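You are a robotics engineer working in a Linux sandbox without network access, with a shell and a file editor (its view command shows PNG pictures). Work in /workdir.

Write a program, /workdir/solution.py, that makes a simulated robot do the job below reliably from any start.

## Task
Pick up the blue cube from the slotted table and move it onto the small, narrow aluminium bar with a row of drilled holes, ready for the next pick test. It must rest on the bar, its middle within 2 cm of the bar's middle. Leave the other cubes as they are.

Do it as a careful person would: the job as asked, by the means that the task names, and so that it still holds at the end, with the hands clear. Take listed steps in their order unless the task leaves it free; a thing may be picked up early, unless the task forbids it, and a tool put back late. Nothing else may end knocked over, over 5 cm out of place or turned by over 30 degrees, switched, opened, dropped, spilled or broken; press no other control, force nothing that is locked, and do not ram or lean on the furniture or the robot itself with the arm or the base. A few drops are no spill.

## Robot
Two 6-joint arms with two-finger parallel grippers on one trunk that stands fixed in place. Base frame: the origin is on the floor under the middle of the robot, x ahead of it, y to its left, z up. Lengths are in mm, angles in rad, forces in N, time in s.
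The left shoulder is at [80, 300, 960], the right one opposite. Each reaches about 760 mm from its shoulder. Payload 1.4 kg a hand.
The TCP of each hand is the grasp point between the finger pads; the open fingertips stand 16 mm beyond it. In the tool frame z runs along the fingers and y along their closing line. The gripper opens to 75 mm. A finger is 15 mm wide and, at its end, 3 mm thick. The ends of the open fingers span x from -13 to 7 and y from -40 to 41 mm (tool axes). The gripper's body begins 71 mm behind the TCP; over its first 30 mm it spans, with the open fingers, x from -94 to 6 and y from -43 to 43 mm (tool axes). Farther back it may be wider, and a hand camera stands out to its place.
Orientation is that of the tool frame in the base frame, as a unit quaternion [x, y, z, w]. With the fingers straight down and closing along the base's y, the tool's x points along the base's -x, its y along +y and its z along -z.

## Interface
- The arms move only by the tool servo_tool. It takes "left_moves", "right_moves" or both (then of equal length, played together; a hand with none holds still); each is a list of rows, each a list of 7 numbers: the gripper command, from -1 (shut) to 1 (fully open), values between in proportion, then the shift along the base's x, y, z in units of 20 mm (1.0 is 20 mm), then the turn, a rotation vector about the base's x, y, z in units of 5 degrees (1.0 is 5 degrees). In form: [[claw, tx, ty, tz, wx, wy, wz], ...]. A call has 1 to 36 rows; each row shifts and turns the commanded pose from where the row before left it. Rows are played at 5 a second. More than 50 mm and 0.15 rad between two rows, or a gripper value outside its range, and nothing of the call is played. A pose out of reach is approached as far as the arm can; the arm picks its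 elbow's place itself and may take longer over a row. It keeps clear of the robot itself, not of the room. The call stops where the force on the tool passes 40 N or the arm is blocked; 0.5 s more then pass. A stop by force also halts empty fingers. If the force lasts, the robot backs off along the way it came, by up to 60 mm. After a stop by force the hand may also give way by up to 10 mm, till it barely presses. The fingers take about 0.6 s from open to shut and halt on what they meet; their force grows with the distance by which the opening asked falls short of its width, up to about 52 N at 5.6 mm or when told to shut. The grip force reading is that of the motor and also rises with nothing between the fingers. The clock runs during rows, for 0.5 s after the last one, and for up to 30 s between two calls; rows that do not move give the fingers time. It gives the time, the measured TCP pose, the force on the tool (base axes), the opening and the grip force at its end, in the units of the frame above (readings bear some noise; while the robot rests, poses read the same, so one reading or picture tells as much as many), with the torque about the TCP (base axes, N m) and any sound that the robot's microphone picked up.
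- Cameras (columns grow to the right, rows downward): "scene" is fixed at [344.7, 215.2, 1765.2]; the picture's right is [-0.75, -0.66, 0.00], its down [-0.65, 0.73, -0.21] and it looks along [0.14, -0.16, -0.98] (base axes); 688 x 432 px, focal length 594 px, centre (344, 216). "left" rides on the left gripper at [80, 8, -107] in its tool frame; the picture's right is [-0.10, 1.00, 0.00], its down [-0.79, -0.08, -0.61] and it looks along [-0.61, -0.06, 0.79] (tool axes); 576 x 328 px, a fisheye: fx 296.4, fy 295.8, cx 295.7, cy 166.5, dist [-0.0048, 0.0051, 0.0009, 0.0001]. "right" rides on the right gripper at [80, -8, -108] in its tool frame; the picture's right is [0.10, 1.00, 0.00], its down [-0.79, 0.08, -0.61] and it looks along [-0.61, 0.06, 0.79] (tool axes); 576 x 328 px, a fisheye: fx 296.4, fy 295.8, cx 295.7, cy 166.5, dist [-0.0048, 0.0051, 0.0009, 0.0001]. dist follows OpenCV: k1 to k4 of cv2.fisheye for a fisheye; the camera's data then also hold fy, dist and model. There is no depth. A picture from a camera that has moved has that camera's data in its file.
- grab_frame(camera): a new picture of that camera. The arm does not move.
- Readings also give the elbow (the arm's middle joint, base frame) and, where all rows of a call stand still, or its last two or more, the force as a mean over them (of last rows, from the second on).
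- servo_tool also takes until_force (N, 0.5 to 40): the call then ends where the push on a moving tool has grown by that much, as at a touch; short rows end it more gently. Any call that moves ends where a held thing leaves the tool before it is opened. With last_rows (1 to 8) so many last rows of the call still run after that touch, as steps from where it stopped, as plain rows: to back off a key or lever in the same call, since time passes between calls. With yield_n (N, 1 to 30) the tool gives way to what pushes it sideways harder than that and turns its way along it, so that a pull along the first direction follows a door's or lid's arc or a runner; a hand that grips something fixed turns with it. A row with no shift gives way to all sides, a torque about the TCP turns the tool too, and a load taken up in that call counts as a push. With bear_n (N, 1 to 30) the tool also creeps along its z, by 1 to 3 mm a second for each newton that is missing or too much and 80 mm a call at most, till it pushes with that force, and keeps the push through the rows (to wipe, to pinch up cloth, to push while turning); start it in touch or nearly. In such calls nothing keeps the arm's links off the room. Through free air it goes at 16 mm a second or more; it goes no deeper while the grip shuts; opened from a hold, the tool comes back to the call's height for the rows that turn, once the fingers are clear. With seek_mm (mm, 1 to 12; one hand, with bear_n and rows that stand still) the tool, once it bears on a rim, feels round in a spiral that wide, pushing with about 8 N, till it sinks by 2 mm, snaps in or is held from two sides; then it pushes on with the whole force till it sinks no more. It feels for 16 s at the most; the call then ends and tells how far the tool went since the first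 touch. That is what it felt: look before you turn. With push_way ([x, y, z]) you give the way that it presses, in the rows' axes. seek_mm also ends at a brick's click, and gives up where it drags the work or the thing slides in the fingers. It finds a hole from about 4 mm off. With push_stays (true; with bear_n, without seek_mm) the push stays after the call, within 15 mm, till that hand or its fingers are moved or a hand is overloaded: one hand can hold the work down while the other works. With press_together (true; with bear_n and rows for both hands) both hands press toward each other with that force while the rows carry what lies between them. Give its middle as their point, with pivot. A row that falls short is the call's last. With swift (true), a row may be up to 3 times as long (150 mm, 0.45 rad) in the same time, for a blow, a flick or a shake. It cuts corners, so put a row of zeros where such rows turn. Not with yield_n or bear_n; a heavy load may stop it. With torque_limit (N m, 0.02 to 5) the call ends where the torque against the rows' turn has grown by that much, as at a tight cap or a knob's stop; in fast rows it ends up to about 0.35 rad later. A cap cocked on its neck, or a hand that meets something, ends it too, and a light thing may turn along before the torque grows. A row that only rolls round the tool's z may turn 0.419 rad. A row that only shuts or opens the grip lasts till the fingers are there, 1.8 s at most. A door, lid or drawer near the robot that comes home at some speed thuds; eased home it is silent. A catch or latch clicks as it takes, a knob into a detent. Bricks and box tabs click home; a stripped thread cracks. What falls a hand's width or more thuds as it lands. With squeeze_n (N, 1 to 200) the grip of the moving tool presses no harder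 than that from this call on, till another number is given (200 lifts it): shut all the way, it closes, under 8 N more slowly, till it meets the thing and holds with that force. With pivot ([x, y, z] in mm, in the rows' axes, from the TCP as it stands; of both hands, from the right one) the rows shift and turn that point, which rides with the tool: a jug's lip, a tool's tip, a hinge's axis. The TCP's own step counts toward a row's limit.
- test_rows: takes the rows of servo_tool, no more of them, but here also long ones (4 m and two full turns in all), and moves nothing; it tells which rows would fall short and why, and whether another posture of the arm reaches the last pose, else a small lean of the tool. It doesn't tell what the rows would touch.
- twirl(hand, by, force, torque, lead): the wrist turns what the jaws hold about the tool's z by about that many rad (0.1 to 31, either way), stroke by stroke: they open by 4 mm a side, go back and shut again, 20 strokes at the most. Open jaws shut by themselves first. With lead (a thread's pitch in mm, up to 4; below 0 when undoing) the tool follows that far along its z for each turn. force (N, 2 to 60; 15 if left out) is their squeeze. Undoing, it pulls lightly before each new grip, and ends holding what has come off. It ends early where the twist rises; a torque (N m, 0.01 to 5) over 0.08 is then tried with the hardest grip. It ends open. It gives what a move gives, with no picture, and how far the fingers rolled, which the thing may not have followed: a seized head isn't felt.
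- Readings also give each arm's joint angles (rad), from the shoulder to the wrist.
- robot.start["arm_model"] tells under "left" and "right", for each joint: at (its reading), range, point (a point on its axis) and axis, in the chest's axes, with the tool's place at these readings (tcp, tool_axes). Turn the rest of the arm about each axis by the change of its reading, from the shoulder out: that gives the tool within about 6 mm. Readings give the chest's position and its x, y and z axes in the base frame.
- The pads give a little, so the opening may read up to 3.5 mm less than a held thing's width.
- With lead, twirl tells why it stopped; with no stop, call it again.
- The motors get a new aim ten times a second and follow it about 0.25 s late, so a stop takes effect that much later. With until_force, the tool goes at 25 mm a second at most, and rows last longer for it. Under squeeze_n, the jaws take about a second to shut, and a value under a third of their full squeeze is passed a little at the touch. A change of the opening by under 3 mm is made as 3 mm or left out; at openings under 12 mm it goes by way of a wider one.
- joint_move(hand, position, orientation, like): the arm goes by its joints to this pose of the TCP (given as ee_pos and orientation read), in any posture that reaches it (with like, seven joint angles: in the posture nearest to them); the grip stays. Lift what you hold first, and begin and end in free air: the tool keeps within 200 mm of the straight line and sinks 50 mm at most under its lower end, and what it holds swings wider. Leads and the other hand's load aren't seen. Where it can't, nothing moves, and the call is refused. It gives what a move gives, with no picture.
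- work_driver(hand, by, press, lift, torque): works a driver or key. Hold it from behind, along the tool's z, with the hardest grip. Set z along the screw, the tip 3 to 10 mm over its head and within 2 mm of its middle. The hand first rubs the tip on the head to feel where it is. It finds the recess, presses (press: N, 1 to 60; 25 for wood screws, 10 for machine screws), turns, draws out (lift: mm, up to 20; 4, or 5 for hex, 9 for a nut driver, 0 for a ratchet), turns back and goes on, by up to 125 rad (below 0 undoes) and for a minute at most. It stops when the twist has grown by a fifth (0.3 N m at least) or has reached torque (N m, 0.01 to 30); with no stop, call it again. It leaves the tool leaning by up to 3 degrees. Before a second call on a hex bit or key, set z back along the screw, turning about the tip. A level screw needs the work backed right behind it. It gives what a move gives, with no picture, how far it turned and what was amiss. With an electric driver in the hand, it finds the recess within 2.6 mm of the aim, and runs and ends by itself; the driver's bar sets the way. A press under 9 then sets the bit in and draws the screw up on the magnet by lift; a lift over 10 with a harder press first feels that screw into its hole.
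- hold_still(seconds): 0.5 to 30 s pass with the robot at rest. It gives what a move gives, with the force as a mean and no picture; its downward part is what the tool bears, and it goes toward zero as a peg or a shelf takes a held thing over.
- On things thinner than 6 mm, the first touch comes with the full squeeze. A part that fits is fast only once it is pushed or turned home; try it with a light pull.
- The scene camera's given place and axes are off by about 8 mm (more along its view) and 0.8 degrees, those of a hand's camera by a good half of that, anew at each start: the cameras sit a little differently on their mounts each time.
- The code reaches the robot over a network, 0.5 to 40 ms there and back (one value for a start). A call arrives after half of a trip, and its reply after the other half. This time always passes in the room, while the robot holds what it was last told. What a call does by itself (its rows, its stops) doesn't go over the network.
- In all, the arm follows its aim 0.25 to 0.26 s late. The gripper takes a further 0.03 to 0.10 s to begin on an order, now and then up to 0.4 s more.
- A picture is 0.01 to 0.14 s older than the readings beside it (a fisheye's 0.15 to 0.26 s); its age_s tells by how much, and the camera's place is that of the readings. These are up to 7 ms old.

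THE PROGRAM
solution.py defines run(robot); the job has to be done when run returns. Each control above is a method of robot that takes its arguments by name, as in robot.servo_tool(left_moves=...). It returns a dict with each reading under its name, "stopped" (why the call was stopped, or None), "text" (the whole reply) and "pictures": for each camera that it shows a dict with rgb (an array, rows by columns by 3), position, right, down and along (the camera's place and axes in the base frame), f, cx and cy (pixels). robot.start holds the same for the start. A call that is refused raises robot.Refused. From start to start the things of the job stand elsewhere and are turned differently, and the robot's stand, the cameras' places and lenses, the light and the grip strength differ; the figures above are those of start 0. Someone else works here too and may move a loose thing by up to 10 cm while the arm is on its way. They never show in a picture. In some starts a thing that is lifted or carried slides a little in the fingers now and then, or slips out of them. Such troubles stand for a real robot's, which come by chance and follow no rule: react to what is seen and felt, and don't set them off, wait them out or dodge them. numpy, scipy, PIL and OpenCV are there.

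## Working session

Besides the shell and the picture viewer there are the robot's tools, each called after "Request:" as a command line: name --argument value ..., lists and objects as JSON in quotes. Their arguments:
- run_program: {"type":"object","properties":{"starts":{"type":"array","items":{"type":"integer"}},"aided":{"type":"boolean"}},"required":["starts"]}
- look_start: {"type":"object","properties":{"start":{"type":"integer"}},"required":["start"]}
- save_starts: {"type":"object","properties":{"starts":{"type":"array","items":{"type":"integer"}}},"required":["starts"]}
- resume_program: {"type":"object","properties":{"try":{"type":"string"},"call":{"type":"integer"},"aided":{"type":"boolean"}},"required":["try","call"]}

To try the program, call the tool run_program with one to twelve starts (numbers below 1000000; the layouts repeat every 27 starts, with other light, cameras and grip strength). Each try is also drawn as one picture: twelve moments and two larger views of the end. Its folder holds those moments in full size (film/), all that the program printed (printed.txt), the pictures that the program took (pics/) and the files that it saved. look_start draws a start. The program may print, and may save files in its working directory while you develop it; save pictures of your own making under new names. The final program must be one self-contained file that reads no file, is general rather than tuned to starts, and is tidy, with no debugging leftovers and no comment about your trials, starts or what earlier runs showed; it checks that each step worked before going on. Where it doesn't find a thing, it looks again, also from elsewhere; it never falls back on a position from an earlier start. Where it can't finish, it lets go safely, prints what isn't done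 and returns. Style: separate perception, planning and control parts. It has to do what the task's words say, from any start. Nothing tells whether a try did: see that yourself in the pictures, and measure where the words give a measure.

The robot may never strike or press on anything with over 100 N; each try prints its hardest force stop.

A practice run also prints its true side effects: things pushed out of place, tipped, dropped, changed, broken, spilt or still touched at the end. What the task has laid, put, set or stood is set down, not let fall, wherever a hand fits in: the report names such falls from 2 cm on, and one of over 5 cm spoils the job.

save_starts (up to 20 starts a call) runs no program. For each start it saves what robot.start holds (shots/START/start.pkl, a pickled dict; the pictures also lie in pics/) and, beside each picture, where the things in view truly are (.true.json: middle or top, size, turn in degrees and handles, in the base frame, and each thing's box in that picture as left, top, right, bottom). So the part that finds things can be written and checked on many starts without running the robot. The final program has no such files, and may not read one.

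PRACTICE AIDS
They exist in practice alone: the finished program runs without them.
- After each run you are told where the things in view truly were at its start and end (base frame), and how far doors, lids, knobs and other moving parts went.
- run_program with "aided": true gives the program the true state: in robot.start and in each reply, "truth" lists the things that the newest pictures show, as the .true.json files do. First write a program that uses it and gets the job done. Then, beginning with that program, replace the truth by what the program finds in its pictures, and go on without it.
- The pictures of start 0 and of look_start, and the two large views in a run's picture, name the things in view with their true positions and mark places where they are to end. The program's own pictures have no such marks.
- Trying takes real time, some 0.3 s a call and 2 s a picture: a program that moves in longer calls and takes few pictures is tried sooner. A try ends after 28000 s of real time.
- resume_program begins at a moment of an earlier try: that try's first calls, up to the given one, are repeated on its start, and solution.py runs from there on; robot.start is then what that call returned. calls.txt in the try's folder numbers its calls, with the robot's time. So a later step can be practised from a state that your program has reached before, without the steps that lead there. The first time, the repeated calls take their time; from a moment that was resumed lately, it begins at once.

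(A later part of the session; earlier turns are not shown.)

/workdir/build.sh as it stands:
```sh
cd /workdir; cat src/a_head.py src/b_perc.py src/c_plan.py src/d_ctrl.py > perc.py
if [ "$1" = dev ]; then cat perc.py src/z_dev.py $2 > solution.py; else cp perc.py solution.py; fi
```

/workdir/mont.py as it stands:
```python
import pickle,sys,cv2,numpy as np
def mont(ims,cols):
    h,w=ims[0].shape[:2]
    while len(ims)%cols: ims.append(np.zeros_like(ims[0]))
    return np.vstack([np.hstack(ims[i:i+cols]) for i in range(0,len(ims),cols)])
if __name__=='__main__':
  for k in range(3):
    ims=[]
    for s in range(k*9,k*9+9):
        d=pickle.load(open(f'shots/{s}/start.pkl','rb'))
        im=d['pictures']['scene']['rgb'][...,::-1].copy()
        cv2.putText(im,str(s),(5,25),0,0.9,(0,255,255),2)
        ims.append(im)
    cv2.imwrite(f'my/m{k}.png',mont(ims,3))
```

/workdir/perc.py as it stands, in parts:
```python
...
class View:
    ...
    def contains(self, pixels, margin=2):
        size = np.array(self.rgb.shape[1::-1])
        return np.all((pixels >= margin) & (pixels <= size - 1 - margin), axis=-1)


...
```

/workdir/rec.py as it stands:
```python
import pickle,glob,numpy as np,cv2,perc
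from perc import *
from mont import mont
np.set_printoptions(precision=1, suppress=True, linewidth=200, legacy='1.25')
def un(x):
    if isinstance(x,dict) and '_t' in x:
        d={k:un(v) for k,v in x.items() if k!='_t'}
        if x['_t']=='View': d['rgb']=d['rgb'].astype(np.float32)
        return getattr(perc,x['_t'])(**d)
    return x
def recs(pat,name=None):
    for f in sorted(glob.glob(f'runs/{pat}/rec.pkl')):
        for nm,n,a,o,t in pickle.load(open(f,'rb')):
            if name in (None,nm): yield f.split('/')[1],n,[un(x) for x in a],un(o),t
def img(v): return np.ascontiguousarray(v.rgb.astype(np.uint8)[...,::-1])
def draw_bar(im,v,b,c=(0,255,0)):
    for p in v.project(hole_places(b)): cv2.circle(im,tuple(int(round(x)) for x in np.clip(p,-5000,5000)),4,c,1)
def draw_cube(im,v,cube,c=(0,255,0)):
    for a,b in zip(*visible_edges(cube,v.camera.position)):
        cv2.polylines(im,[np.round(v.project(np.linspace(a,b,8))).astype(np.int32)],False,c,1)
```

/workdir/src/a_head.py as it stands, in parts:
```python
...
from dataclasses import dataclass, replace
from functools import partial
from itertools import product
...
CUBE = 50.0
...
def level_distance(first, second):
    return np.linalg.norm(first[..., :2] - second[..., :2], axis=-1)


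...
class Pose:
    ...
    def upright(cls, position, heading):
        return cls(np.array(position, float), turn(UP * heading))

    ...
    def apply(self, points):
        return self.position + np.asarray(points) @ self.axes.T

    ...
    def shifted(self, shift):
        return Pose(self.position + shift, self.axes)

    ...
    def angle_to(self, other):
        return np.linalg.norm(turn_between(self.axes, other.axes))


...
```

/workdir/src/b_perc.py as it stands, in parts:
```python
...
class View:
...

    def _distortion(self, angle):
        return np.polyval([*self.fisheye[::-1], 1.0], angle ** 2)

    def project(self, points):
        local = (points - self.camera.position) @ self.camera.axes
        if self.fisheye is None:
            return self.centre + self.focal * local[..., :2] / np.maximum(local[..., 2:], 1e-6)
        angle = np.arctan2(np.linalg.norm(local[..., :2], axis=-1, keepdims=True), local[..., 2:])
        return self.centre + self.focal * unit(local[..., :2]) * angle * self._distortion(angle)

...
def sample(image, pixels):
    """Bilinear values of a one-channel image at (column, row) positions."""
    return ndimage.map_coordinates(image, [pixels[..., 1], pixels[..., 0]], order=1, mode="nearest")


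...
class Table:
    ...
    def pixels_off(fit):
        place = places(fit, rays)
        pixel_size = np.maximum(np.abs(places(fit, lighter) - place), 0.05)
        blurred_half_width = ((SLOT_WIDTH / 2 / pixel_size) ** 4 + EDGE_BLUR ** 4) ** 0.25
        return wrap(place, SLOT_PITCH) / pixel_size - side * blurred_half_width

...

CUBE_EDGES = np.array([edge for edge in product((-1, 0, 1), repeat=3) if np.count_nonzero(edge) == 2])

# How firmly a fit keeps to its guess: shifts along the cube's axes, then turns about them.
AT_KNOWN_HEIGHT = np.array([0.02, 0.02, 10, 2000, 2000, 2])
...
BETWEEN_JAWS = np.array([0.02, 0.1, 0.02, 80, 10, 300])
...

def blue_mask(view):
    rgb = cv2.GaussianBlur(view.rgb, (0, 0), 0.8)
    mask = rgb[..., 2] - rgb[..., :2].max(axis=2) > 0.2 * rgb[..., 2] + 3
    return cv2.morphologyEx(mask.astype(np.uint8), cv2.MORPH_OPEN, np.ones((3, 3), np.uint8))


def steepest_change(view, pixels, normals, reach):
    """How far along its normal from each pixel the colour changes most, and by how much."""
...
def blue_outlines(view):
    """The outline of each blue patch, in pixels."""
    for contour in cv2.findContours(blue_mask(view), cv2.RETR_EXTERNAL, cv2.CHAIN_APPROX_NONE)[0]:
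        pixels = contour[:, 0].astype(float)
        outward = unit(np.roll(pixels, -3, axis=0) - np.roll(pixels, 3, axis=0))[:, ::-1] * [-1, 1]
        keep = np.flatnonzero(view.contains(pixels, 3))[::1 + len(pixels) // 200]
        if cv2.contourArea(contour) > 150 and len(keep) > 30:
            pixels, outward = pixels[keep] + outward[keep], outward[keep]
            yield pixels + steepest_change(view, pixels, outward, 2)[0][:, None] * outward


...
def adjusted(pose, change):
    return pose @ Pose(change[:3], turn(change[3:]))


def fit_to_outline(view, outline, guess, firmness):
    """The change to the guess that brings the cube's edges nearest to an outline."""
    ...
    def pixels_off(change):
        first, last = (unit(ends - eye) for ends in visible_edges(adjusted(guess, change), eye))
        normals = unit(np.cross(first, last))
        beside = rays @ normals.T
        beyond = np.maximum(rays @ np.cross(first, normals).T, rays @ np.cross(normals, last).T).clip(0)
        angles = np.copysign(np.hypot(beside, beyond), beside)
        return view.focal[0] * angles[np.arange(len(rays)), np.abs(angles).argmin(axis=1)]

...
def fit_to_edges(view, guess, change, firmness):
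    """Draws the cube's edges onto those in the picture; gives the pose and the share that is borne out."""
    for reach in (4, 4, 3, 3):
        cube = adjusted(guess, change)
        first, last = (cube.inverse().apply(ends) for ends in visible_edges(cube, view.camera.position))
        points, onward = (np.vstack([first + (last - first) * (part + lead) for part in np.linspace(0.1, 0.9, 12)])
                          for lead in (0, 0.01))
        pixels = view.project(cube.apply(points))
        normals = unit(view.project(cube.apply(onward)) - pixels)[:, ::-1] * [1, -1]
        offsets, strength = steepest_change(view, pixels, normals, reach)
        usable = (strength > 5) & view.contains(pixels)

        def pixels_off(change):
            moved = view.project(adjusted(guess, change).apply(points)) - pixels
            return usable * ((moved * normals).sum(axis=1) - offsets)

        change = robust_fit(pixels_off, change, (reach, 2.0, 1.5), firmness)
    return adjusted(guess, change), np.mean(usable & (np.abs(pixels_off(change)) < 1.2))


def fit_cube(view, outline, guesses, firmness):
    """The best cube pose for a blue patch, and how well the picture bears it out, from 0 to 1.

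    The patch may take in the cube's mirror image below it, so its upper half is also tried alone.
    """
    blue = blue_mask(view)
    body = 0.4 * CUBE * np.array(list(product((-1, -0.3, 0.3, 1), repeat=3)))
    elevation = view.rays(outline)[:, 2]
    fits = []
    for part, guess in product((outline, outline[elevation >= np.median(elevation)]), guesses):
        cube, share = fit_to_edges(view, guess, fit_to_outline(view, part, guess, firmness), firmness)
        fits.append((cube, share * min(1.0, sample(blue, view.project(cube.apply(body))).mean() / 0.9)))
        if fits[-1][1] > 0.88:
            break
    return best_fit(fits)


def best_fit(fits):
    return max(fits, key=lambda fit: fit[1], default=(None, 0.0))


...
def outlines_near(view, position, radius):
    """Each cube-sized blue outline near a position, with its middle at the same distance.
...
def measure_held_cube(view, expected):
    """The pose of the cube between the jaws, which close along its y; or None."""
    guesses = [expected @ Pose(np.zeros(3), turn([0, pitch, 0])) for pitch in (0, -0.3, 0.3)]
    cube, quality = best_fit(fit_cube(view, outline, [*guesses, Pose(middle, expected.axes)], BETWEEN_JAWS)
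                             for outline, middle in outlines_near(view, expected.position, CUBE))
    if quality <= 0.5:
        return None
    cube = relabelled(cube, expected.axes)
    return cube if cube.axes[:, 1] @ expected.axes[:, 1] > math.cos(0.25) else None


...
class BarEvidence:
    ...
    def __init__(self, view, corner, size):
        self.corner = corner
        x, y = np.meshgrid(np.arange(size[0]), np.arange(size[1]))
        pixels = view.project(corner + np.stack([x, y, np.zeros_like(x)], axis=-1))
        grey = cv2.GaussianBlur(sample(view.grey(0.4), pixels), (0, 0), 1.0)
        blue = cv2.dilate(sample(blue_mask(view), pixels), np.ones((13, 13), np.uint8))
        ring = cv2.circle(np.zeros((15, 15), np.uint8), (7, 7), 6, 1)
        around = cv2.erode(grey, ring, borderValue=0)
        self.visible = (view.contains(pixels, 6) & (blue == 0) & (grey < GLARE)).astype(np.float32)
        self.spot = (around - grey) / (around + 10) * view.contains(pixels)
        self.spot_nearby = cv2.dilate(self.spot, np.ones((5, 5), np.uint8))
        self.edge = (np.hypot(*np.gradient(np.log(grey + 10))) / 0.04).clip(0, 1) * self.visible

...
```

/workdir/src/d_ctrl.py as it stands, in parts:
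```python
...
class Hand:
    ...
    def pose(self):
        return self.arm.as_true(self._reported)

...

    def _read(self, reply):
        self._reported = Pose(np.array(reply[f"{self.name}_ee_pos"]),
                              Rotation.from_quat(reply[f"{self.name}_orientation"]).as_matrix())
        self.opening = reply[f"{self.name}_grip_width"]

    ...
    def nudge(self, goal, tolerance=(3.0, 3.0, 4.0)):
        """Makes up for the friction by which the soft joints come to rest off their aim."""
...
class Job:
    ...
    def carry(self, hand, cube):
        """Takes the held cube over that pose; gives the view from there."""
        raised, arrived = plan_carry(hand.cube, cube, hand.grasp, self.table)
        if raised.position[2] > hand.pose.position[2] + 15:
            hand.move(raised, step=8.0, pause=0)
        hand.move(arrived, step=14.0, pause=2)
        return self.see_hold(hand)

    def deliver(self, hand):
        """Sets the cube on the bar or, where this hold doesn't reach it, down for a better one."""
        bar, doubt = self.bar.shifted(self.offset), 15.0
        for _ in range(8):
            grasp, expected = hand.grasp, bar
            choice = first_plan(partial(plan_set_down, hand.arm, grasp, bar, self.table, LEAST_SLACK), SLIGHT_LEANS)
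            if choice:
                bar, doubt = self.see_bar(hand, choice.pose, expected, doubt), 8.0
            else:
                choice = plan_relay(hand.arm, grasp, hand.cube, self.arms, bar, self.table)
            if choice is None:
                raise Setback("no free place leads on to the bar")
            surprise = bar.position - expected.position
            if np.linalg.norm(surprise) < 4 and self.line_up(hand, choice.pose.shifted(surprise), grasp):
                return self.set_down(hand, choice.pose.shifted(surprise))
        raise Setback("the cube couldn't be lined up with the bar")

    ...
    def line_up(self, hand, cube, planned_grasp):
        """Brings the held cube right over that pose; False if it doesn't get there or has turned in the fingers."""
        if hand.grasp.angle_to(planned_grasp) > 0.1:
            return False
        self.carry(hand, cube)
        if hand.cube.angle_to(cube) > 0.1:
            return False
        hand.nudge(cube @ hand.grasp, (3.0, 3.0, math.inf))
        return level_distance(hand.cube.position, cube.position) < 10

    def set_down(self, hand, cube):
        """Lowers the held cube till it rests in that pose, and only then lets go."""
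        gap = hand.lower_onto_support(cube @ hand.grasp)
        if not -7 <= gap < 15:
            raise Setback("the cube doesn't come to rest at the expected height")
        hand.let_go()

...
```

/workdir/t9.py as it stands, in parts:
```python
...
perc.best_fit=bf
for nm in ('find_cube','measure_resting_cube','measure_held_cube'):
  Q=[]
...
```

View /workdir/my/fp.png

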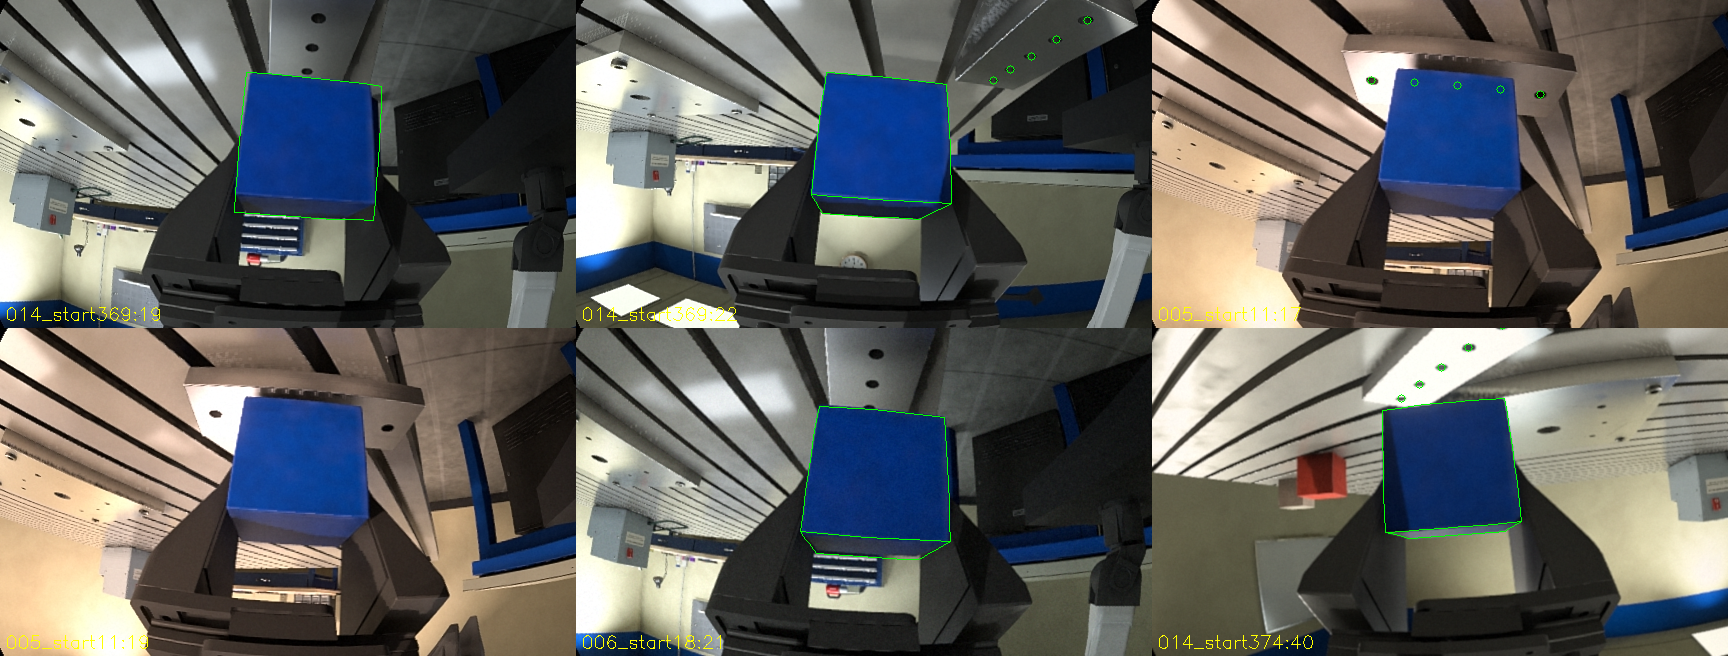

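```bash
cd /workdir && python - <<'E'
def sub(f,a,b):
    s=open(f).read(); assert s.count(a)==1,(f,a,s.count(a)); open(f,'w').write(s.replace(a,b))
H,P,C,D='src/a_head.py','src/b_perc.py','src/c_plan.py','src/d_ctrl.py'
sub(H,'from functools import partial','from functools import cached_property, partial')
sub(P,'''def blue_mask(view):
    rgb = cv2.GaussianBlur(view.rgb, (0, 0), 0.8)
    mask = rgb[..., 2] - rgb[..., :2].max(axis=2) > 0.2 * rgb[..., 2] + 3
    return cv2.morphologyEx(mask.astype(np.uint8), cv2.MORPH_OPEN, np.ones((3, 3), np.uint8))


''','')
sub(P,'''    def _distortion(self, angle):''','''    @cached_property
    def blue(self):
        rgb = cv2.GaussianBlur(self.rgb, (0, 0), 0.8)
        mask = rgb[..., 2] - rgb[..., :2].max(axis=2) > 0.2 * rgb[..., 2] + 3
        return cv2.morphologyEx(mask.astype(np.uint8), cv2.MORPH_OPEN, np.ones((3, 3), np.uint8))

    def _distortion(self, angle):''')
sub(P,'cv2.findContours(blue_mask(view),','cv2.findContours(view.blue,')
sub(P,'sample(blue_mask(view), pixels)','sample(view.blue, pixels)')
sub(P,'''if np.count_nonzero(edge) == 2])
''','''if np.count_nonzero(edge) == 2])
CUBE_BODY = 0.4 * CUBE * np.array(list(product((-1, -0.3, 0.3, 1), repeat=3)))
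''')
sub(P,'''    return adjusted(guess, change), np.mean(usable & (np.abs(pixels_off(change)) < 1.2))
''','''    cube = adjusted(guess, change)
    edge_share = np.mean(usable & (np.abs(pixels_off(change)) < 1.2))
    blue_share = sample(view.blue, view.project(cube.apply(CUBE_BODY))).mean()
    return cube, edge_share * min(1.0, blue_share / 0.9)
''')
sub(P,'''    blue = blue_mask(view)
    body = 0.4 * CUBE * np.array(list(product((-1, -0.3, 0.3, 1), repeat=3)))
''','')
sub(P,'''        cube, share = fit_to_edges(view, guess, fit_to_outline(view, part, guess, firmness), firmness)
        fits.append((cube, share * min(1.0, sample(blue, view.project(cube.apply(body))).mean() / 0.9)))
''','''        fits.append(fit_to_edges(view, guess, fit_to_outline(view, part, guess, firmness), firmness))
''')
sub(P,'''    cube, quality = best_fit(fit_cube(view, outline, [*guesses, Pose(middle, expected.axes)], BETWEEN_JAWS)
                             for outline, middle in outlines_near(view, expected.position, CUBE))
''','''    fits = [fit_cube(view, outline, [*guesses, Pose(middle, expected.axes)], BETWEEN_JAWS)
            for outline, middle in outlines_near(view, expected.position, CUBE)]
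    cube, quality = best_fit([fit_to_edges(view, expected, np.zeros(6), BETWEEN_JAWS), *fits])
''')
E
grep -n blue_mask src/*.py; sh build.sh dev; sed -i "s/for nm in ('find_cube','measure_resting_cube','measure_held_cube'):/for nm in sys.argv[2:] or ('find_cube','measure_resting_cube','measure_held_cube'):/" t9.py; python t9.py '0[01][2-9]*' measure_held_cube | cut -c1-200
```

```text
measure_held_cube 005_start11 17 q 0.93 changed 99.0 (array([ -1.2,   9.5, -14.5]), 0.3) 0.2s
measure_held_cube 005_start11 19 q 0.90 changed 99.0 (array([ -1.2,  10.4, -14.3]), 0.5) 0.3s
measure_held_cube 007_start1001 20 q 0.74 changed 0.0 (array([-3. , -4.4,  1.8]), 0.2) 0.3s
measure_held_cube 009_start206 36 q 0.64 changed 0.0 (array([ 2.4, -0.5,  2.6]), 2.6) 0.3s
measure_held_cube 009_start206 39 q 0.73 changed 0.0 (array([2.8, 1.6, 2.4]), 2.9) 0.3s
measure_held_cube 009_start208 33 q 0.74 changed 0.0 (array([  2.5,   2.4, -20.5]), -0.4) 0.3s
measure_held_cube 012_start317 62 q 0.85 changed 1.6 (array([ 1. , -0.3,  7.6]), -0.4) 0.3s
measure_held_cube 013_start332 29 q 0.83 changed 2.6 (array([ 0. ,  3.2, -2.2]), 0.7) 0.3s
measure_held_cube 014_start351 21 q 0.74 changed 0.0 (array([-2. , -3.3,  4.1]), 4.4) 0.3s
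measure_held_cube 014_start351 23 q 0.67 changed 0.1 (array([-2. , -3.8,  4.2]), 4.3) 0.3s
measure_held_cube 014_start362 22 q 0.71 changed 0.0 (array([ 1.2,  4.3, -5.8]), 0.6) 0.3s
measure_held_cube 014_start366 27 q 0.88 changed 2.0 (array([-0.4, -2.8, -9.6]), 0.3) 0.2s
measure_held_cube 014_start369 19 q 0.90 changed 5.7 (array([  1.3,  -2.7, -16.8]), 0.5) 0.3s
measure_held_cube 548 [[64.3 78.7 85.4 88.1 95.8]
 [ 4.3  5.2  6.  11.6 29.7]]
```

```bash
cd /workdir && python - <<'E'
def sub(f,a,b):
    s=open(f).read(); assert s.count(a)==1,(f,a,s.count(a)); open(f,'w').write(s.replace(a,b))
H,P,C,D='src/a_head.py','src/b_perc.py','src/c_plan.py','src/d_ctrl.py'
sub(D,'''        if hand.grasp.angle_to(planned_grasp) > 0.1:
            return False
        self.carry(hand, cube)
        if hand.cube.angle_to(cube) > 0.1:
            return False
        hand.nudge(cube @ hand.grasp, (3.0, 3.0, math.inf))
        return level_distance(hand.cube.position, cube.position) < 10
''','''        if hand.holds_as(planned_grasp):
            self.carry(hand, cube)
        if not hand.holds_as(planned_grasp):
            return False
        hand.nudge(cube @ hand.grasp, (3.0, 3.0, math.inf))
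        return level_distance(hand.cube.position, cube.position) < 10 and hand.cube.angle_to(cube) < 0.2
''')
sub(D,'''    def _read(self, reply):''','''    def holds_as(self, grasp):
        return self.grasp.angle_to(grasp) < 0.1

    def _read(self, reply):''')
sub(D,'''        for _ in range(8):
            grasp, expected''','''        for leeway in range(4, 12):
            grasp, expected''')
sub(D,'''            surprise = bar.position - expected.position
            if np.linalg.norm(surprise) < 4 and self.line_up(hand, choice.pose.shifted(surprise), grasp):
                return self.set_down(hand, choice.pose.shifted(surprise))
''','''            goal = choice.pose.shifted(bar.position - expected.position)
            if level_distance(bar.position, expected.position) < leeway and self.line_up(hand, goal, grasp):
                return self.set_down(hand, goal)
''')
E
sh build.sh; python -m pyflakes solution.py 2>&1 | head; awk 'length>120{print FILENAME": "FNR}' solution.py
cat > t17.py <<'E'
import ast,re
src=open('solution.py').read(); t=ast.parse(src)
names=[n.name for n in ast.walk(t) if isinstance(n,(ast.FunctionDef,ast.ClassDef))]+[x.id for n in t.body if isinstance(n,ast.Assign) for x in ast.walk(n.targets[0]) if isinstance(x,ast.Name)]
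print('used once:',[n for n in names if len(re.findall(r'\b'+n+r'\b',src))<2])
from rec import *
import warnings; warnings.simplefilter('error')
rng=np.random.default_rng(0)
R=list(recs('014_start352'))
tb=next(a[1] for r,n,a,o,t in R if isinstance(a[1],Table))
for r,n,a,o,t in R[:8:1]:
    v=a[0]; e=o if isinstance(o,Pose) else Pose.upright([500,0,875],0)
    stripes=np.zeros_like(v.rgb); stripes[:,::14]=200; stripes[:,1::14]=200
    blue=np.zeros_like(v.rgb); blue[...,2]=200
    half=blue.copy(); half[:150]=90
    for k,rgb in dict(black=v.rgb*0,white=v.rgb*0+255,noise=rng.uniform(0,255,v.rgb.shape),stripes=stripes,blue=blue,half=half,flip=v.rgb[::-1].copy(),swap=v.rgb[...,::-1].copy()).items():
        w=replace(v,rgb=rgb.astype(np.float32)); out=[]
        for f,args in ((find_table,()),(fit_slots,(np.geomspace(60,160,50),tb.slot_heading,.18)),(find_cube,(tb,)),(find_bar,(tb,)),(find_bar,(tb,e)),(measure_resting_cube,(e,)),(measure_held_cube,(e,))):
            if f is find_table and v.fisheye is not None: continue
            try:
                if f(w,*args) is not None: out.append(f.__name__+str(len(args)))
            except Exception as x: out.append(f'EXC {f.__name__} {x!r}')
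        if out: print(n,k,out)
E
python t17.py
```

```text
python3.13: No module named pyflakes
used once: ['__matmul__']
5 flip ['find_cube1', 'find_bar1']
5 swap ['find_table0', 'find_cube1', 'find_bar1', 'find_bar2']
5 flip ['find_cube1', 'find_bar1', 'measure_resting_cube1']
5 swap ['find_table0', 'find_cube1', 'find_bar1']
7 noise ['find_bar1']
7 flip ['measure_resting_cube1']
7 swap ['find_cube1', 'find_bar1']
9 flip ['measure_resting_cube1']
9 swap ['fit_slots3', 'find_bar1', 'measure_resting_cube1']
13 flip ['measure_held_cube1']
13 swap ['fit_slots3', 'measure_resting_cube1']
16 swap ['fit_slots3', 'measure_resting_cube1']
18 flip ['measure_resting_cube1']
18 swap ['fit_slots3']
23 noise ['find_bar1']
23 flip ['find_cube1', 'find_bar1']
23 swap ['find_table0', 'find_cube1', 'find_bar1', 'find_bar2']Exception ignored in: <_io.FileIO name='runs/014_start352/rec.pkl' mode='rb' closefd=True>
Traceback (most recent call last):
  File "/workdir/rec.py", line 13, in recs
    for nm,n,a,o,t in pickle.load(open(f,'rb')):
ResourceWarning: unclosed file <_io.BufferedReader name='runs/014_start352/rec.pkl'>
```

```bash
cd /workdir && cat > t18.py <<'E'
from rec import *
rows={}
for r,n,a,o,t in recs('0*'):
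    v=a[0]; k=(r,v.fisheye is None)
    if k in rows or not isinstance(o,Pose) or (isinstance(a[1],Table) and abs(o.position[2]-a[1].z-12)<.01): continue
    rgb=cv2.GaussianBlur(v.rgb,(0,0),0.8)
    s=(rgb[...,2]-rgb[...,:2].max(2)-3)/np.maximum(rgb[...,2],1)
    ang=np.linspace(0,6.28,200); ring=np.vstack([o.position+np.column_stack([q*np.cos(ang),q*np.sin(ang),-25+0*ang]) for q in (90,120)])
    px=v.project(ring); px=px[v.contains(px)]
    body=sample(s,v.project(o.apply(CUBE_BODY)))
    rows[k]=(np.median(sample(s,px)),np.percentile(body,15),np.median(body),v.blue.mean())
for sc in (True,False):
    A=np.array([x for k,x in rows.items() if k[1]==sc]); print(sc,len(A)); print(np.percentile(A*100,[0,2,10,50,90,98,100],axis=0).T)
E
python t18.py
```

```text
True 104
[[-41.8 -31.1 -24.6 -16.2  -7.4  -3.    1.1]
 [ 41.9  42.   46.   49.5  52.8  54.3  56.5]
 [ 46.7  49.   50.4  53.4  55.9  57.7  58.9]
 [  0.2   0.2   0.2   0.4   0.5   1.    1.3]]
False 103
[[-36.8 -29.9 -23.  -12.9  -4.7   0.7   1.4]
 [ 16.7  27.5  40.5  49.3  53.4  55.9  56.7]
 [ 32.5  39.9  51.2  57.1  60.7  64.   66.1]
 [  1.4   2.5   2.7   4.1   7.7   8.3   8.5]]
```

```bash
cd /workdir && sh build.sh && tail -3 solution.py && python -c "
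import numpy as np
r=np.random.default_rng(5)
for k in range(3):
    s=[int(27*r.integers(600,37000)+i) for i in r.permutation(27)]; print(s)"
```

```text
def run(robot):
    Job(robot).run()
[500749, 670619, 681253, 667712, 75960, 958803, 562232, 904152, 282972, 371519, 880737, 199882, 79321, 383689, 683711, 136341, 871342, 351382, 239621, 551274, 896248, 884938, 873369, 317390, 34419, 780962, 711512]
[301757, 513868, 967016, 248326, 771063, 30491, 324606, 933364, 872470, 100564, 844725, 846599, 461690, 377751, 979705, 950865, 681759, 408753, 222779, 936545, 280359, 562810, 679259, 252195, 325943, 744874, 210208]
[811133, 127214, 166449, 370273, 716843, 493340, 849250, 941494, 410509, 432889, 559941, 650589, 487445, 607972, 958246, 737559, 328005, 434221, 411350, 164004, 17109, 794540, 429146, 361920, 636770, 570540, 935074]
```

Request:
run_program --starts '[500749,670619,681253,667712,75960,958803,562232,904152,282972,371519,880737,199882]'

```text
start 500749: the program ran to its end; ended at 45 s after 34 calls; force stops 0; side effects: none; picture: runs/015_start500749/film.png
truly, at the start (base frame, mm): blue cube middle [533.0, -123.0, 875.0], turned 38.0 degrees; drilled aluminium bar middle [421.0, 79.0, 856.0], turned 178.0 degrees; red cube middle [702.0, -174.0, 875.0], turned 68.0 degrees; white cube middle [777.0, -323.0, 875.0], turned 65.0 degrees
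truly, at the end (base frame, mm): blue cube middle [421.0, 79.0, 887.0], turned 78.0 degrees; drilled aluminium bar middle [421.0, 79.0, 856.0], turned 178.0 degrees
Done: the blue cube rests on the bar, 0 mm from its middle.

start 670619: the program ran to its end; ended at 90 s after 68 calls; force stops 0; side effects: none; picture: runs/015_start670619/film.png
truly, at the start (base frame, mm): blue cube middle [637.0, -116.0, 875.0], turned -32.0 degrees; drilled aluminium bar middle [577.0, 283.0, 856.0], turned 112.0 degrees; red cube middle [752.0, -124.0, 875.0], turned 68.0 degrees; white cube middle [827.0, -273.0, 875.0], turned 65.0 degrees
truly, at the end (base frame, mm): blue cube middle [577.0, 284.0, 887.0], turned 112.0 degrees; drilled aluminium bar middle [577.0, 283.0, 856.0], turned 112.0 degrees
Done: the blue cube rests on the bar, 0 mm from its middle.

start 681253: the program ran to its end; ended at 51 s after 35 calls; force stops 0; side effects: none; picture: runs/015_start681253/film.png
truly, at the start (base frame, mm): blue cube middle [581.0, -313.0, 875.0], turned 156.0 degrees; drilled aluminium bar middle [519.0, 154.0, 856.0], turned 37.0 degrees; red cube middle [802.0, -224.0, 875.0], turned 68.0 degrees
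truly, at the end (base frame, mm): blue cube middle [523.0, 158.0, 887.0], turned -133.0 degrees; drilled aluminium bar middle [519.0, 154.0, 856.0], turned 37.0 degrees
Done: the blue cube rests on the bar, 5 mm from its middle.

start 667712: the program ran to its end; ended at 42 s after 33 calls; force stops 0; side effects: none; picture: runs/015_start667712/film.png
truly, at the start (base frame, mm): blue cube middle [588.0, 51.0, 875.0], turned 129.0 degrees; drilled aluminium bar middle [452.0, 95.0, 856.0], turned 141.0 degrees; red cube middle [752.0, -174.0, 875.0], turned 68.0 degrees; white cube middle [827.0, -323.0, 875.0], turned 65.0 degrees
truly, at the end (base frame, mm): blue cube middle [453.0, 93.0, 887.0], turned 141.0 degrees; drilled aluminium bar middle [452.0, 95.0, 856.0], turned 141.0 degrees
Done: the blue cube rests on the bar, 2 mm from its middle.

start 75960: the program ran to its end; ended at 45 s after 34 calls; force stops 0; side effects: none; picture: runs/015_start75960/film.png
truly, at the start (base frame, mm): blue cube middle [511.0, -97.0, 875.0], turned -156.0 degrees; drilled aluminium bar middle [534.0, 153.0, 856.0], turned -7.0 degrees; red cube middle [752.0, -174.0, 875.0], turned 68.0 degrees; white cube middle [827.0, -323.0, 875.0], turned 65.0 degrees
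truly, at the end (base frame, mm): blue cube middle [535.0, 152.0, 887.0], turned -97.0 degrees; drilled aluminium bar middle [534.0, 153.0, 856.0], turned -7.0 degrees
Done: the blue cube rests on the bar, 1 mm from its middle.

start 958803: the program ran to its end; ended at 54 s after 40 calls; force stops 0; side effects: none; picture: runs/015_start958803/film.png
truly, at the start (base frame, mm): blue cube middle [412.0, -179.0, 875.0], turned 40.0 degrees; drilled aluminium bar middle [502.0, 146.0, 856.0], turned 129.0 degrees; red cube middle [702.0, -224.0, 875.0], turned 68.0 degrees; white cube middle [777.0, -373.0, 875.0], turned 65.0 degrees
truly, at the end (base frame, mm): blue cube middle [503.0, 145.0, 887.0], turned 39.0 degrees; drilled aluminium bar middle [502.0, 146.0, 856.0], turned 129.0 degrees
Done: the blue cube rests on the bar, 1 mm from its middle.

start 562232: the program ran to its end; ended at 45 s after 34 calls; force stops 0; side effects: none; picture: runs/015_start562232/film.png
truly, at the start (base frame, mm): blue cube middle [536.0, -42.0, 875.0], turned -153.0 degrees; drilled aluminium bar middle [395.0, 61.0, 856.0], turned 147.0 degrees; red cube middle [702.0, -224.0, 875.0], turned 68.0 degrees; white cube middle [777.0, -373.0, 875.0], turned 65.0 degrees
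truly, at the end (base frame, mm): blue cube middle [395.0, 62.0, 887.0], turned -123.0 degrees; drilled aluminium bar middle [395.0, 61.0, 856.0], turned 147.0 degrees
Done: the blue cube rests on the bar, 1 mm from its middle.

start 904152: the program ran to its end; ended at 43 s after 35 calls; force stops 0; side effects: none; picture: runs/015_start904152/film.png
truly, at the start (base frame, mm): blue cube middle [531.0, -198.0, 875.0], turned -97.0 degrees; drilled aluminium bar middle [487.0, -32.0, 856.0], turned -80.0 degrees; red cube middle [802.0, -224.0, 875.0], turned 68.0 degrees
truly, at the end (base frame, mm): blue cube middle [487.0, -31.0, 887.0], turned -79.0 degrees; drilled aluminium bar middle [487.0, -32.0, 856.0], turned -80.0 degrees
Done: the blue cube rests on the bar, 0 mm from its middle.

start 282972: the program ran to its end; ended at 46 s after 35 calls; force stops 0; side effects: none; picture: runs/015_start282972/film.png
truly, at the start (base frame, mm): blue cube middle [562.0, -112.0, 875.0], turned 109.0 degrees; drilled aluminium bar middle [582.0, 24.0, 856.0], turned -24.0 degrees; red cube middle [752.0, -174.0, 875.0], turned 68.0 degrees; white cube middle [827.0, -323.0, 875.0], turned 65.0 degrees
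truly, at the end (base frame, mm): blue cube middle [583.0, 22.0, 887.0], turned 136.0 degrees; drilled aluminium bar middle [582.0, 24.0, 856.0], turned -24.0 degrees
Done: the blue cube rests on the bar, 2 mm from its middle.

start 371519: the program ran to its end; ended at 48 s after 36 calls; force stops 0; side effects: none; picture: runs/015_start371519/film.png
truly, at the start (base frame, mm): blue cube middle [409.0, -151.0, 875.0], turned -134.0 degrees; drilled aluminium bar middle [531.0, 157.0, 856.0], turned -156.0 degrees; red cube middle [702.0, -174.0, 875.0], turned 68.0 degrees; white cube middle [777.0, -323.0, 875.0], turned 65.0 degrees
truly, at the end (base frame, mm): blue cube middle [532.0, 157.0, 887.0], turned -66.0 degrees; drilled aluminium bar middle [531.0, 157.0, 856.0], turned -156.0 degrees
Done: the blue cube rests on the bar, 0 mm from its middle.

start 880737: the program ran to its end; ended at 46 s after 36 calls; force stops 0; side effects: none; picture: runs/015_start880737/film.png
truly, at the start (base frame, mm): blue cube middle [562.0, -122.0, 875.0], turned 122.0 degrees; drilled aluminium bar middle [484.0, 75.0, 856.0], turned 139.0 degrees; red cube middle [702.0, -124.0, 875.0], turned 68.0 degrees; white cube middle [777.0, -273.0, 875.0], turned 65.0 degrees
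truly, at the end (base frame, mm): blue cube middle [486.0, 78.0, 887.0], turned 140.0 degrees; drilled aluminium bar middle [484.0, 75.0, 856.0], turned 139.0 degrees
Done: the blue cube rests on the bar, 4 mm from its middle.

start 199882: the program ran to its end; ended at 45 s after 36 calls; force stops 0; side effects: none; picture: runs/015_start199882/film.png
truly, at the start (base frame, mm): blue cube middle [487.0, -149.0, 875.0], turned -35.0 degrees; drilled aluminium bar middle [395.0, 21.0, 856.0], turned 147.0 degrees; red cube middle [702.0, -224.0, 875.0], turned 68.0 degrees; white cube middle [777.0, -373.0, 875.0], turned 65.0 degrees
truly, at the end (base frame, mm): blue cube middle [394.0, 21.0, 887.0], turned -33.0 degrees; drilled aluminium bar middle [395.0, 21.0, 856.0], turned 147.0 degrees
Done: the blue cube rests on the bar, 0 mm from its middle.
```

Request:
run_program --starts '[79321,383689,683711,136341,871342,351382,239621,551274,896248,884938,873369,317390]'

```text
start 79321: the program ran to its end; ended at 47 s after 35 calls; force stops 0; side effects: none; picture: runs/016_start79321/film.png
truly, at the start (base frame, mm): blue cube middle [535.0, -81.0, 875.0], turned 66.0 degrees; drilled aluminium bar middle [570.0, 97.0, 856.0], turned 158.0 degrees; red cube middle [752.0, -224.0, 875.0], turned 68.0 degrees; white cube middle [827.0, -373.0, 875.0], turned 65.0 degrees
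truly, at the end (base frame, mm): blue cube middle [573.0, 97.0, 887.0], turned 68.0 degrees; drilled aluminium bar middle [570.0, 97.0, 856.0], turned 158.0 degrees
Done: the blue cube rests on the bar, 3 mm from its middle.

start 383689: the program ran to its end; ended at 46 s after 38 calls; force stops 0; side effects: none; picture: runs/016_start383689/film.png
truly, at the start (base frame, mm): blue cube middle [465.0, -76.0, 875.0], turned 114.0 degrees; drilled aluminium bar middle [434.0, 35.0, 856.0], turned -66.0 degrees; red cube middle [702.0, -224.0, 875.0], turned 68.0 degrees; white cube middle [777.0, -373.0, 875.0], turned 65.0 degrees
truly, at the end (base frame, mm): blue cube middle [434.0, 36.0, 887.0], turned 115.0 degrees; drilled aluminium bar middle [434.0, 35.0, 856.0], turned -66.0 degrees
Done: the blue cube rests on the bar, 2 mm from its middle.

start 683711: the program ran to its end; ended at 45 s after 34 calls; force stops 0; side effects: none; picture: runs/016_start683711/film.png
truly, at the start (base frame, mm): blue cube middle [536.0, -82.0, 875.0], turned 72.0 degrees; drilled aluminium bar middle [602.0, 138.0, 856.0], turned 165.0 degrees; red cube middle [752.0, -124.0, 875.0], turned 68.0 degrees; white cube middle [827.0, -273.0, 875.0], turned 65.0 degrees
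truly, at the end (base frame, mm): blue cube middle [604.0, 139.0, 887.0], turned 76.0 degrees; drilled aluminium bar middle [602.0, 138.0, 856.0], turned 165.0 degrees
Done: the blue cube rests on the bar, 2 mm from its middle.

start 136341: the program ran to its end; ended at 52 s after 40 calls; force stops 0; side effects: none; picture: runs/016_start136341/film.png
truly, at the start (base frame, mm): blue cube middle [584.0, -289.0, 875.0], turned 27.0 degrees; drilled aluminium bar middle [388.0, 84.0, 856.0], turned 80.0 degrees; red cube middle [702.0, -124.0, 875.0], turned 68.0 degrees; white cube middle [777.0, -273.0, 875.0], turned 65.0 degrees
truly, at the end (base frame, mm): blue cube middle [390.0, 85.0, 887.0], turned 80.0 degrees; drilled aluminium bar middle [388.0, 84.0, 856.0], turned 80.0 degrees
Done: the blue cube rests on the bar, 4 mm from its middle.

start 871342: the program ran to its end; ended at 55 s after 42 calls; force stops 0; side effects: none; picture: runs/016_start871342/film.png
truly, at the start (base frame, mm): blue cube middle [435.0, -257.0, 875.0], turned -109.0 degrees; drilled aluminium bar middle [461.0, 134.0, 856.0], turned 64.0 degrees; red cube middle [702.0, -224.0, 875.0], turned 68.0 degrees
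truly, at the end (base frame, mm): blue cube middle [464.0, 137.0, 887.0], turned -36.0 degrees; drilled aluminium bar middle [461.0, 134.0, 856.0], turned 64.0 degrees
Done: the blue cube rests on the bar, 4 mm from its middle.

start 351382: the program ran to its end; ended at 46 s after 35 calls; force stops 0; side effects: none; picture: runs/016_start351382/film.png
truly, at the start (base frame, mm): blue cube middle [518.0, -61.0, 875.0], turned 110.0 degrees; drilled aluminium bar middle [513.0, 240.0, 856.0], turned 58.0 degrees; red cube middle [752.0, -174.0, 875.0], turned 68.0 degrees; white cube middle [827.0, -323.0, 875.0], turned 65.0 degrees
truly, at the end (base frame, mm): blue cube middle [517.0, 241.0, 887.0], turned 148.0 degrees; drilled aluminium bar middle [513.0, 240.0, 856.0], turned 58.0 degrees
Done: the blue cube rests on the bar, 4 mm from its middle.

start 239621: the program ran to its end; ended at 48 s after 38 calls; force stops 0; side effects: none; picture: runs/016_start239621/film.png
truly, at the start (base frame, mm): blue cube middle [636.0, -1.0, 875.0], turned -10.0 degrees; drilled aluminium bar middle [669.0, 102.0, 856.0], turned -59.0 degrees; red cube middle [802.0, -124.0, 875.0], turned 68.0 degrees
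truly, at the end (base frame, mm): blue cube middle [674.0, 101.0, 887.0], turned -28.0 degrees; drilled aluminium bar middle [668.0, 102.0, 856.0], turned -58.0 degrees
Done: the blue cube rests on the bar, 7 mm from its middle.

start 551274: the program ran to its end; ended at 85 s after 66 calls; force stops 0; side effects: none; picture: runs/016_start551274/film.png
truly, at the start (base frame, mm): blue cube middle [480.0, -204.0, 875.0], turned -115.0 degrees; drilled aluminium bar middle [659.0, 89.0, 856.0], turned -113.0 degrees; red cube middle [802.0, -174.0, 875.0], turned 68.0 degrees
truly, at the end (base frame, mm): blue cube middle [660.0, 90.0, 887.0], turned -22.0 degrees; drilled aluminium bar middle [659.0, 89.0, 856.0], turned -113.0 degrees
Done: the blue cube rests on the bar, 1 mm from its middle.

start 896248: the program ran to its end; ended at 49 s after 38 calls; force stops 0; side effects: none; picture: runs/016_start896248/film.png
truly, at the start (base frame, mm): blue cube middle [469.0, -95.0, 875.0], turned 164.0 degrees; drilled aluminium bar middle [449.0, 55.0, 856.0], turned 134.0 degrees; red cube middle [702.0, -174.0, 875.0], turned 68.0 degrees; white cube middle [777.0, -323.0, 875.0], turned 65.0 degrees
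truly, at the end (base frame, mm): blue cube middle [448.0, 57.0, 887.0], turned -136.0 degrees; drilled aluminium bar middle [449.0, 55.0, 856.0], turned 133.0 degrees
Done: the blue cube rests on the bar, 2 mm from its middle.

start 884938: the program ran to its end; ended at 46 s after 36 calls; force stops 0; side effects: none; picture: runs/016_start884938/film.png
truly, at the start (base frame, mm): blue cube middle [536.0, -66.0, 875.0], turned -117.0 degrees; drilled aluminium bar middle [504.0, 94.0, 856.0], turned -178.0 degrees; red cube middle [752.0, -124.0, 875.0], turned 68.0 degrees; white cube middle [827.0, -273.0, 875.0], turned 65.0 degrees
truly, at the end (base frame, mm): blue cube middle [508.0, 93.0, 887.0], turned -88.0 degrees; drilled aluminium bar middle [504.0, 94.0, 856.0], turned -178.0 degrees
Done: the blue cube rests on the bar, 4 mm from its middle.

start 873369: the program ran to its end; ended at 46 s after 36 calls; force stops 0; side effects: none; picture: runs/016_start873369/film.png
truly, at the start (base frame, mm): blue cube middle [531.0, 14.0, 875.0], turned 177.0 degrees; drilled aluminium bar middle [605.0, 235.0, 856.0], turned -166.0 degrees; red cube middle [752.0, -174.0, 875.0], turned 68.0 degrees; white cube middle [827.0, -323.0, 875.0], turned 65.0 degrees
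truly, at the end (base frame, mm): blue cube middle [605.0, 234.0, 887.0], turned -166.0 degrees; drilled aluminium bar middle [605.0, 235.0, 856.0], turned -166.0 degrees
Done: the blue cube rests on the bar, 1 mm from its middle.

start 317390: the program ran to its end; ended at 51 s after 39 calls; force stops 0; side effects: none; picture: runs/016_start317390/film.png
truly, at the start (base frame, mm): blue cube middle [553.0, -185.0, 875.0], turned 86.0 degrees; drilled aluminium bar middle [453.0, 64.0, 856.0], turned 48.0 degrees; red cube middle [702.0, -124.0, 875.0], turned 68.0 degrees; white cube middle [777.0, -273.0, 875.0], turned 65.0 degrees
truly, at the end (base frame, mm): blue cube middle [453.0, 64.0, 887.0], turned 138.0 degrees; drilled aluminium bar middle [453.0, 64.0, 856.0], turned 48.0 degrees
Done: the blue cube rests on the bar, 0 mm from its middle.
```

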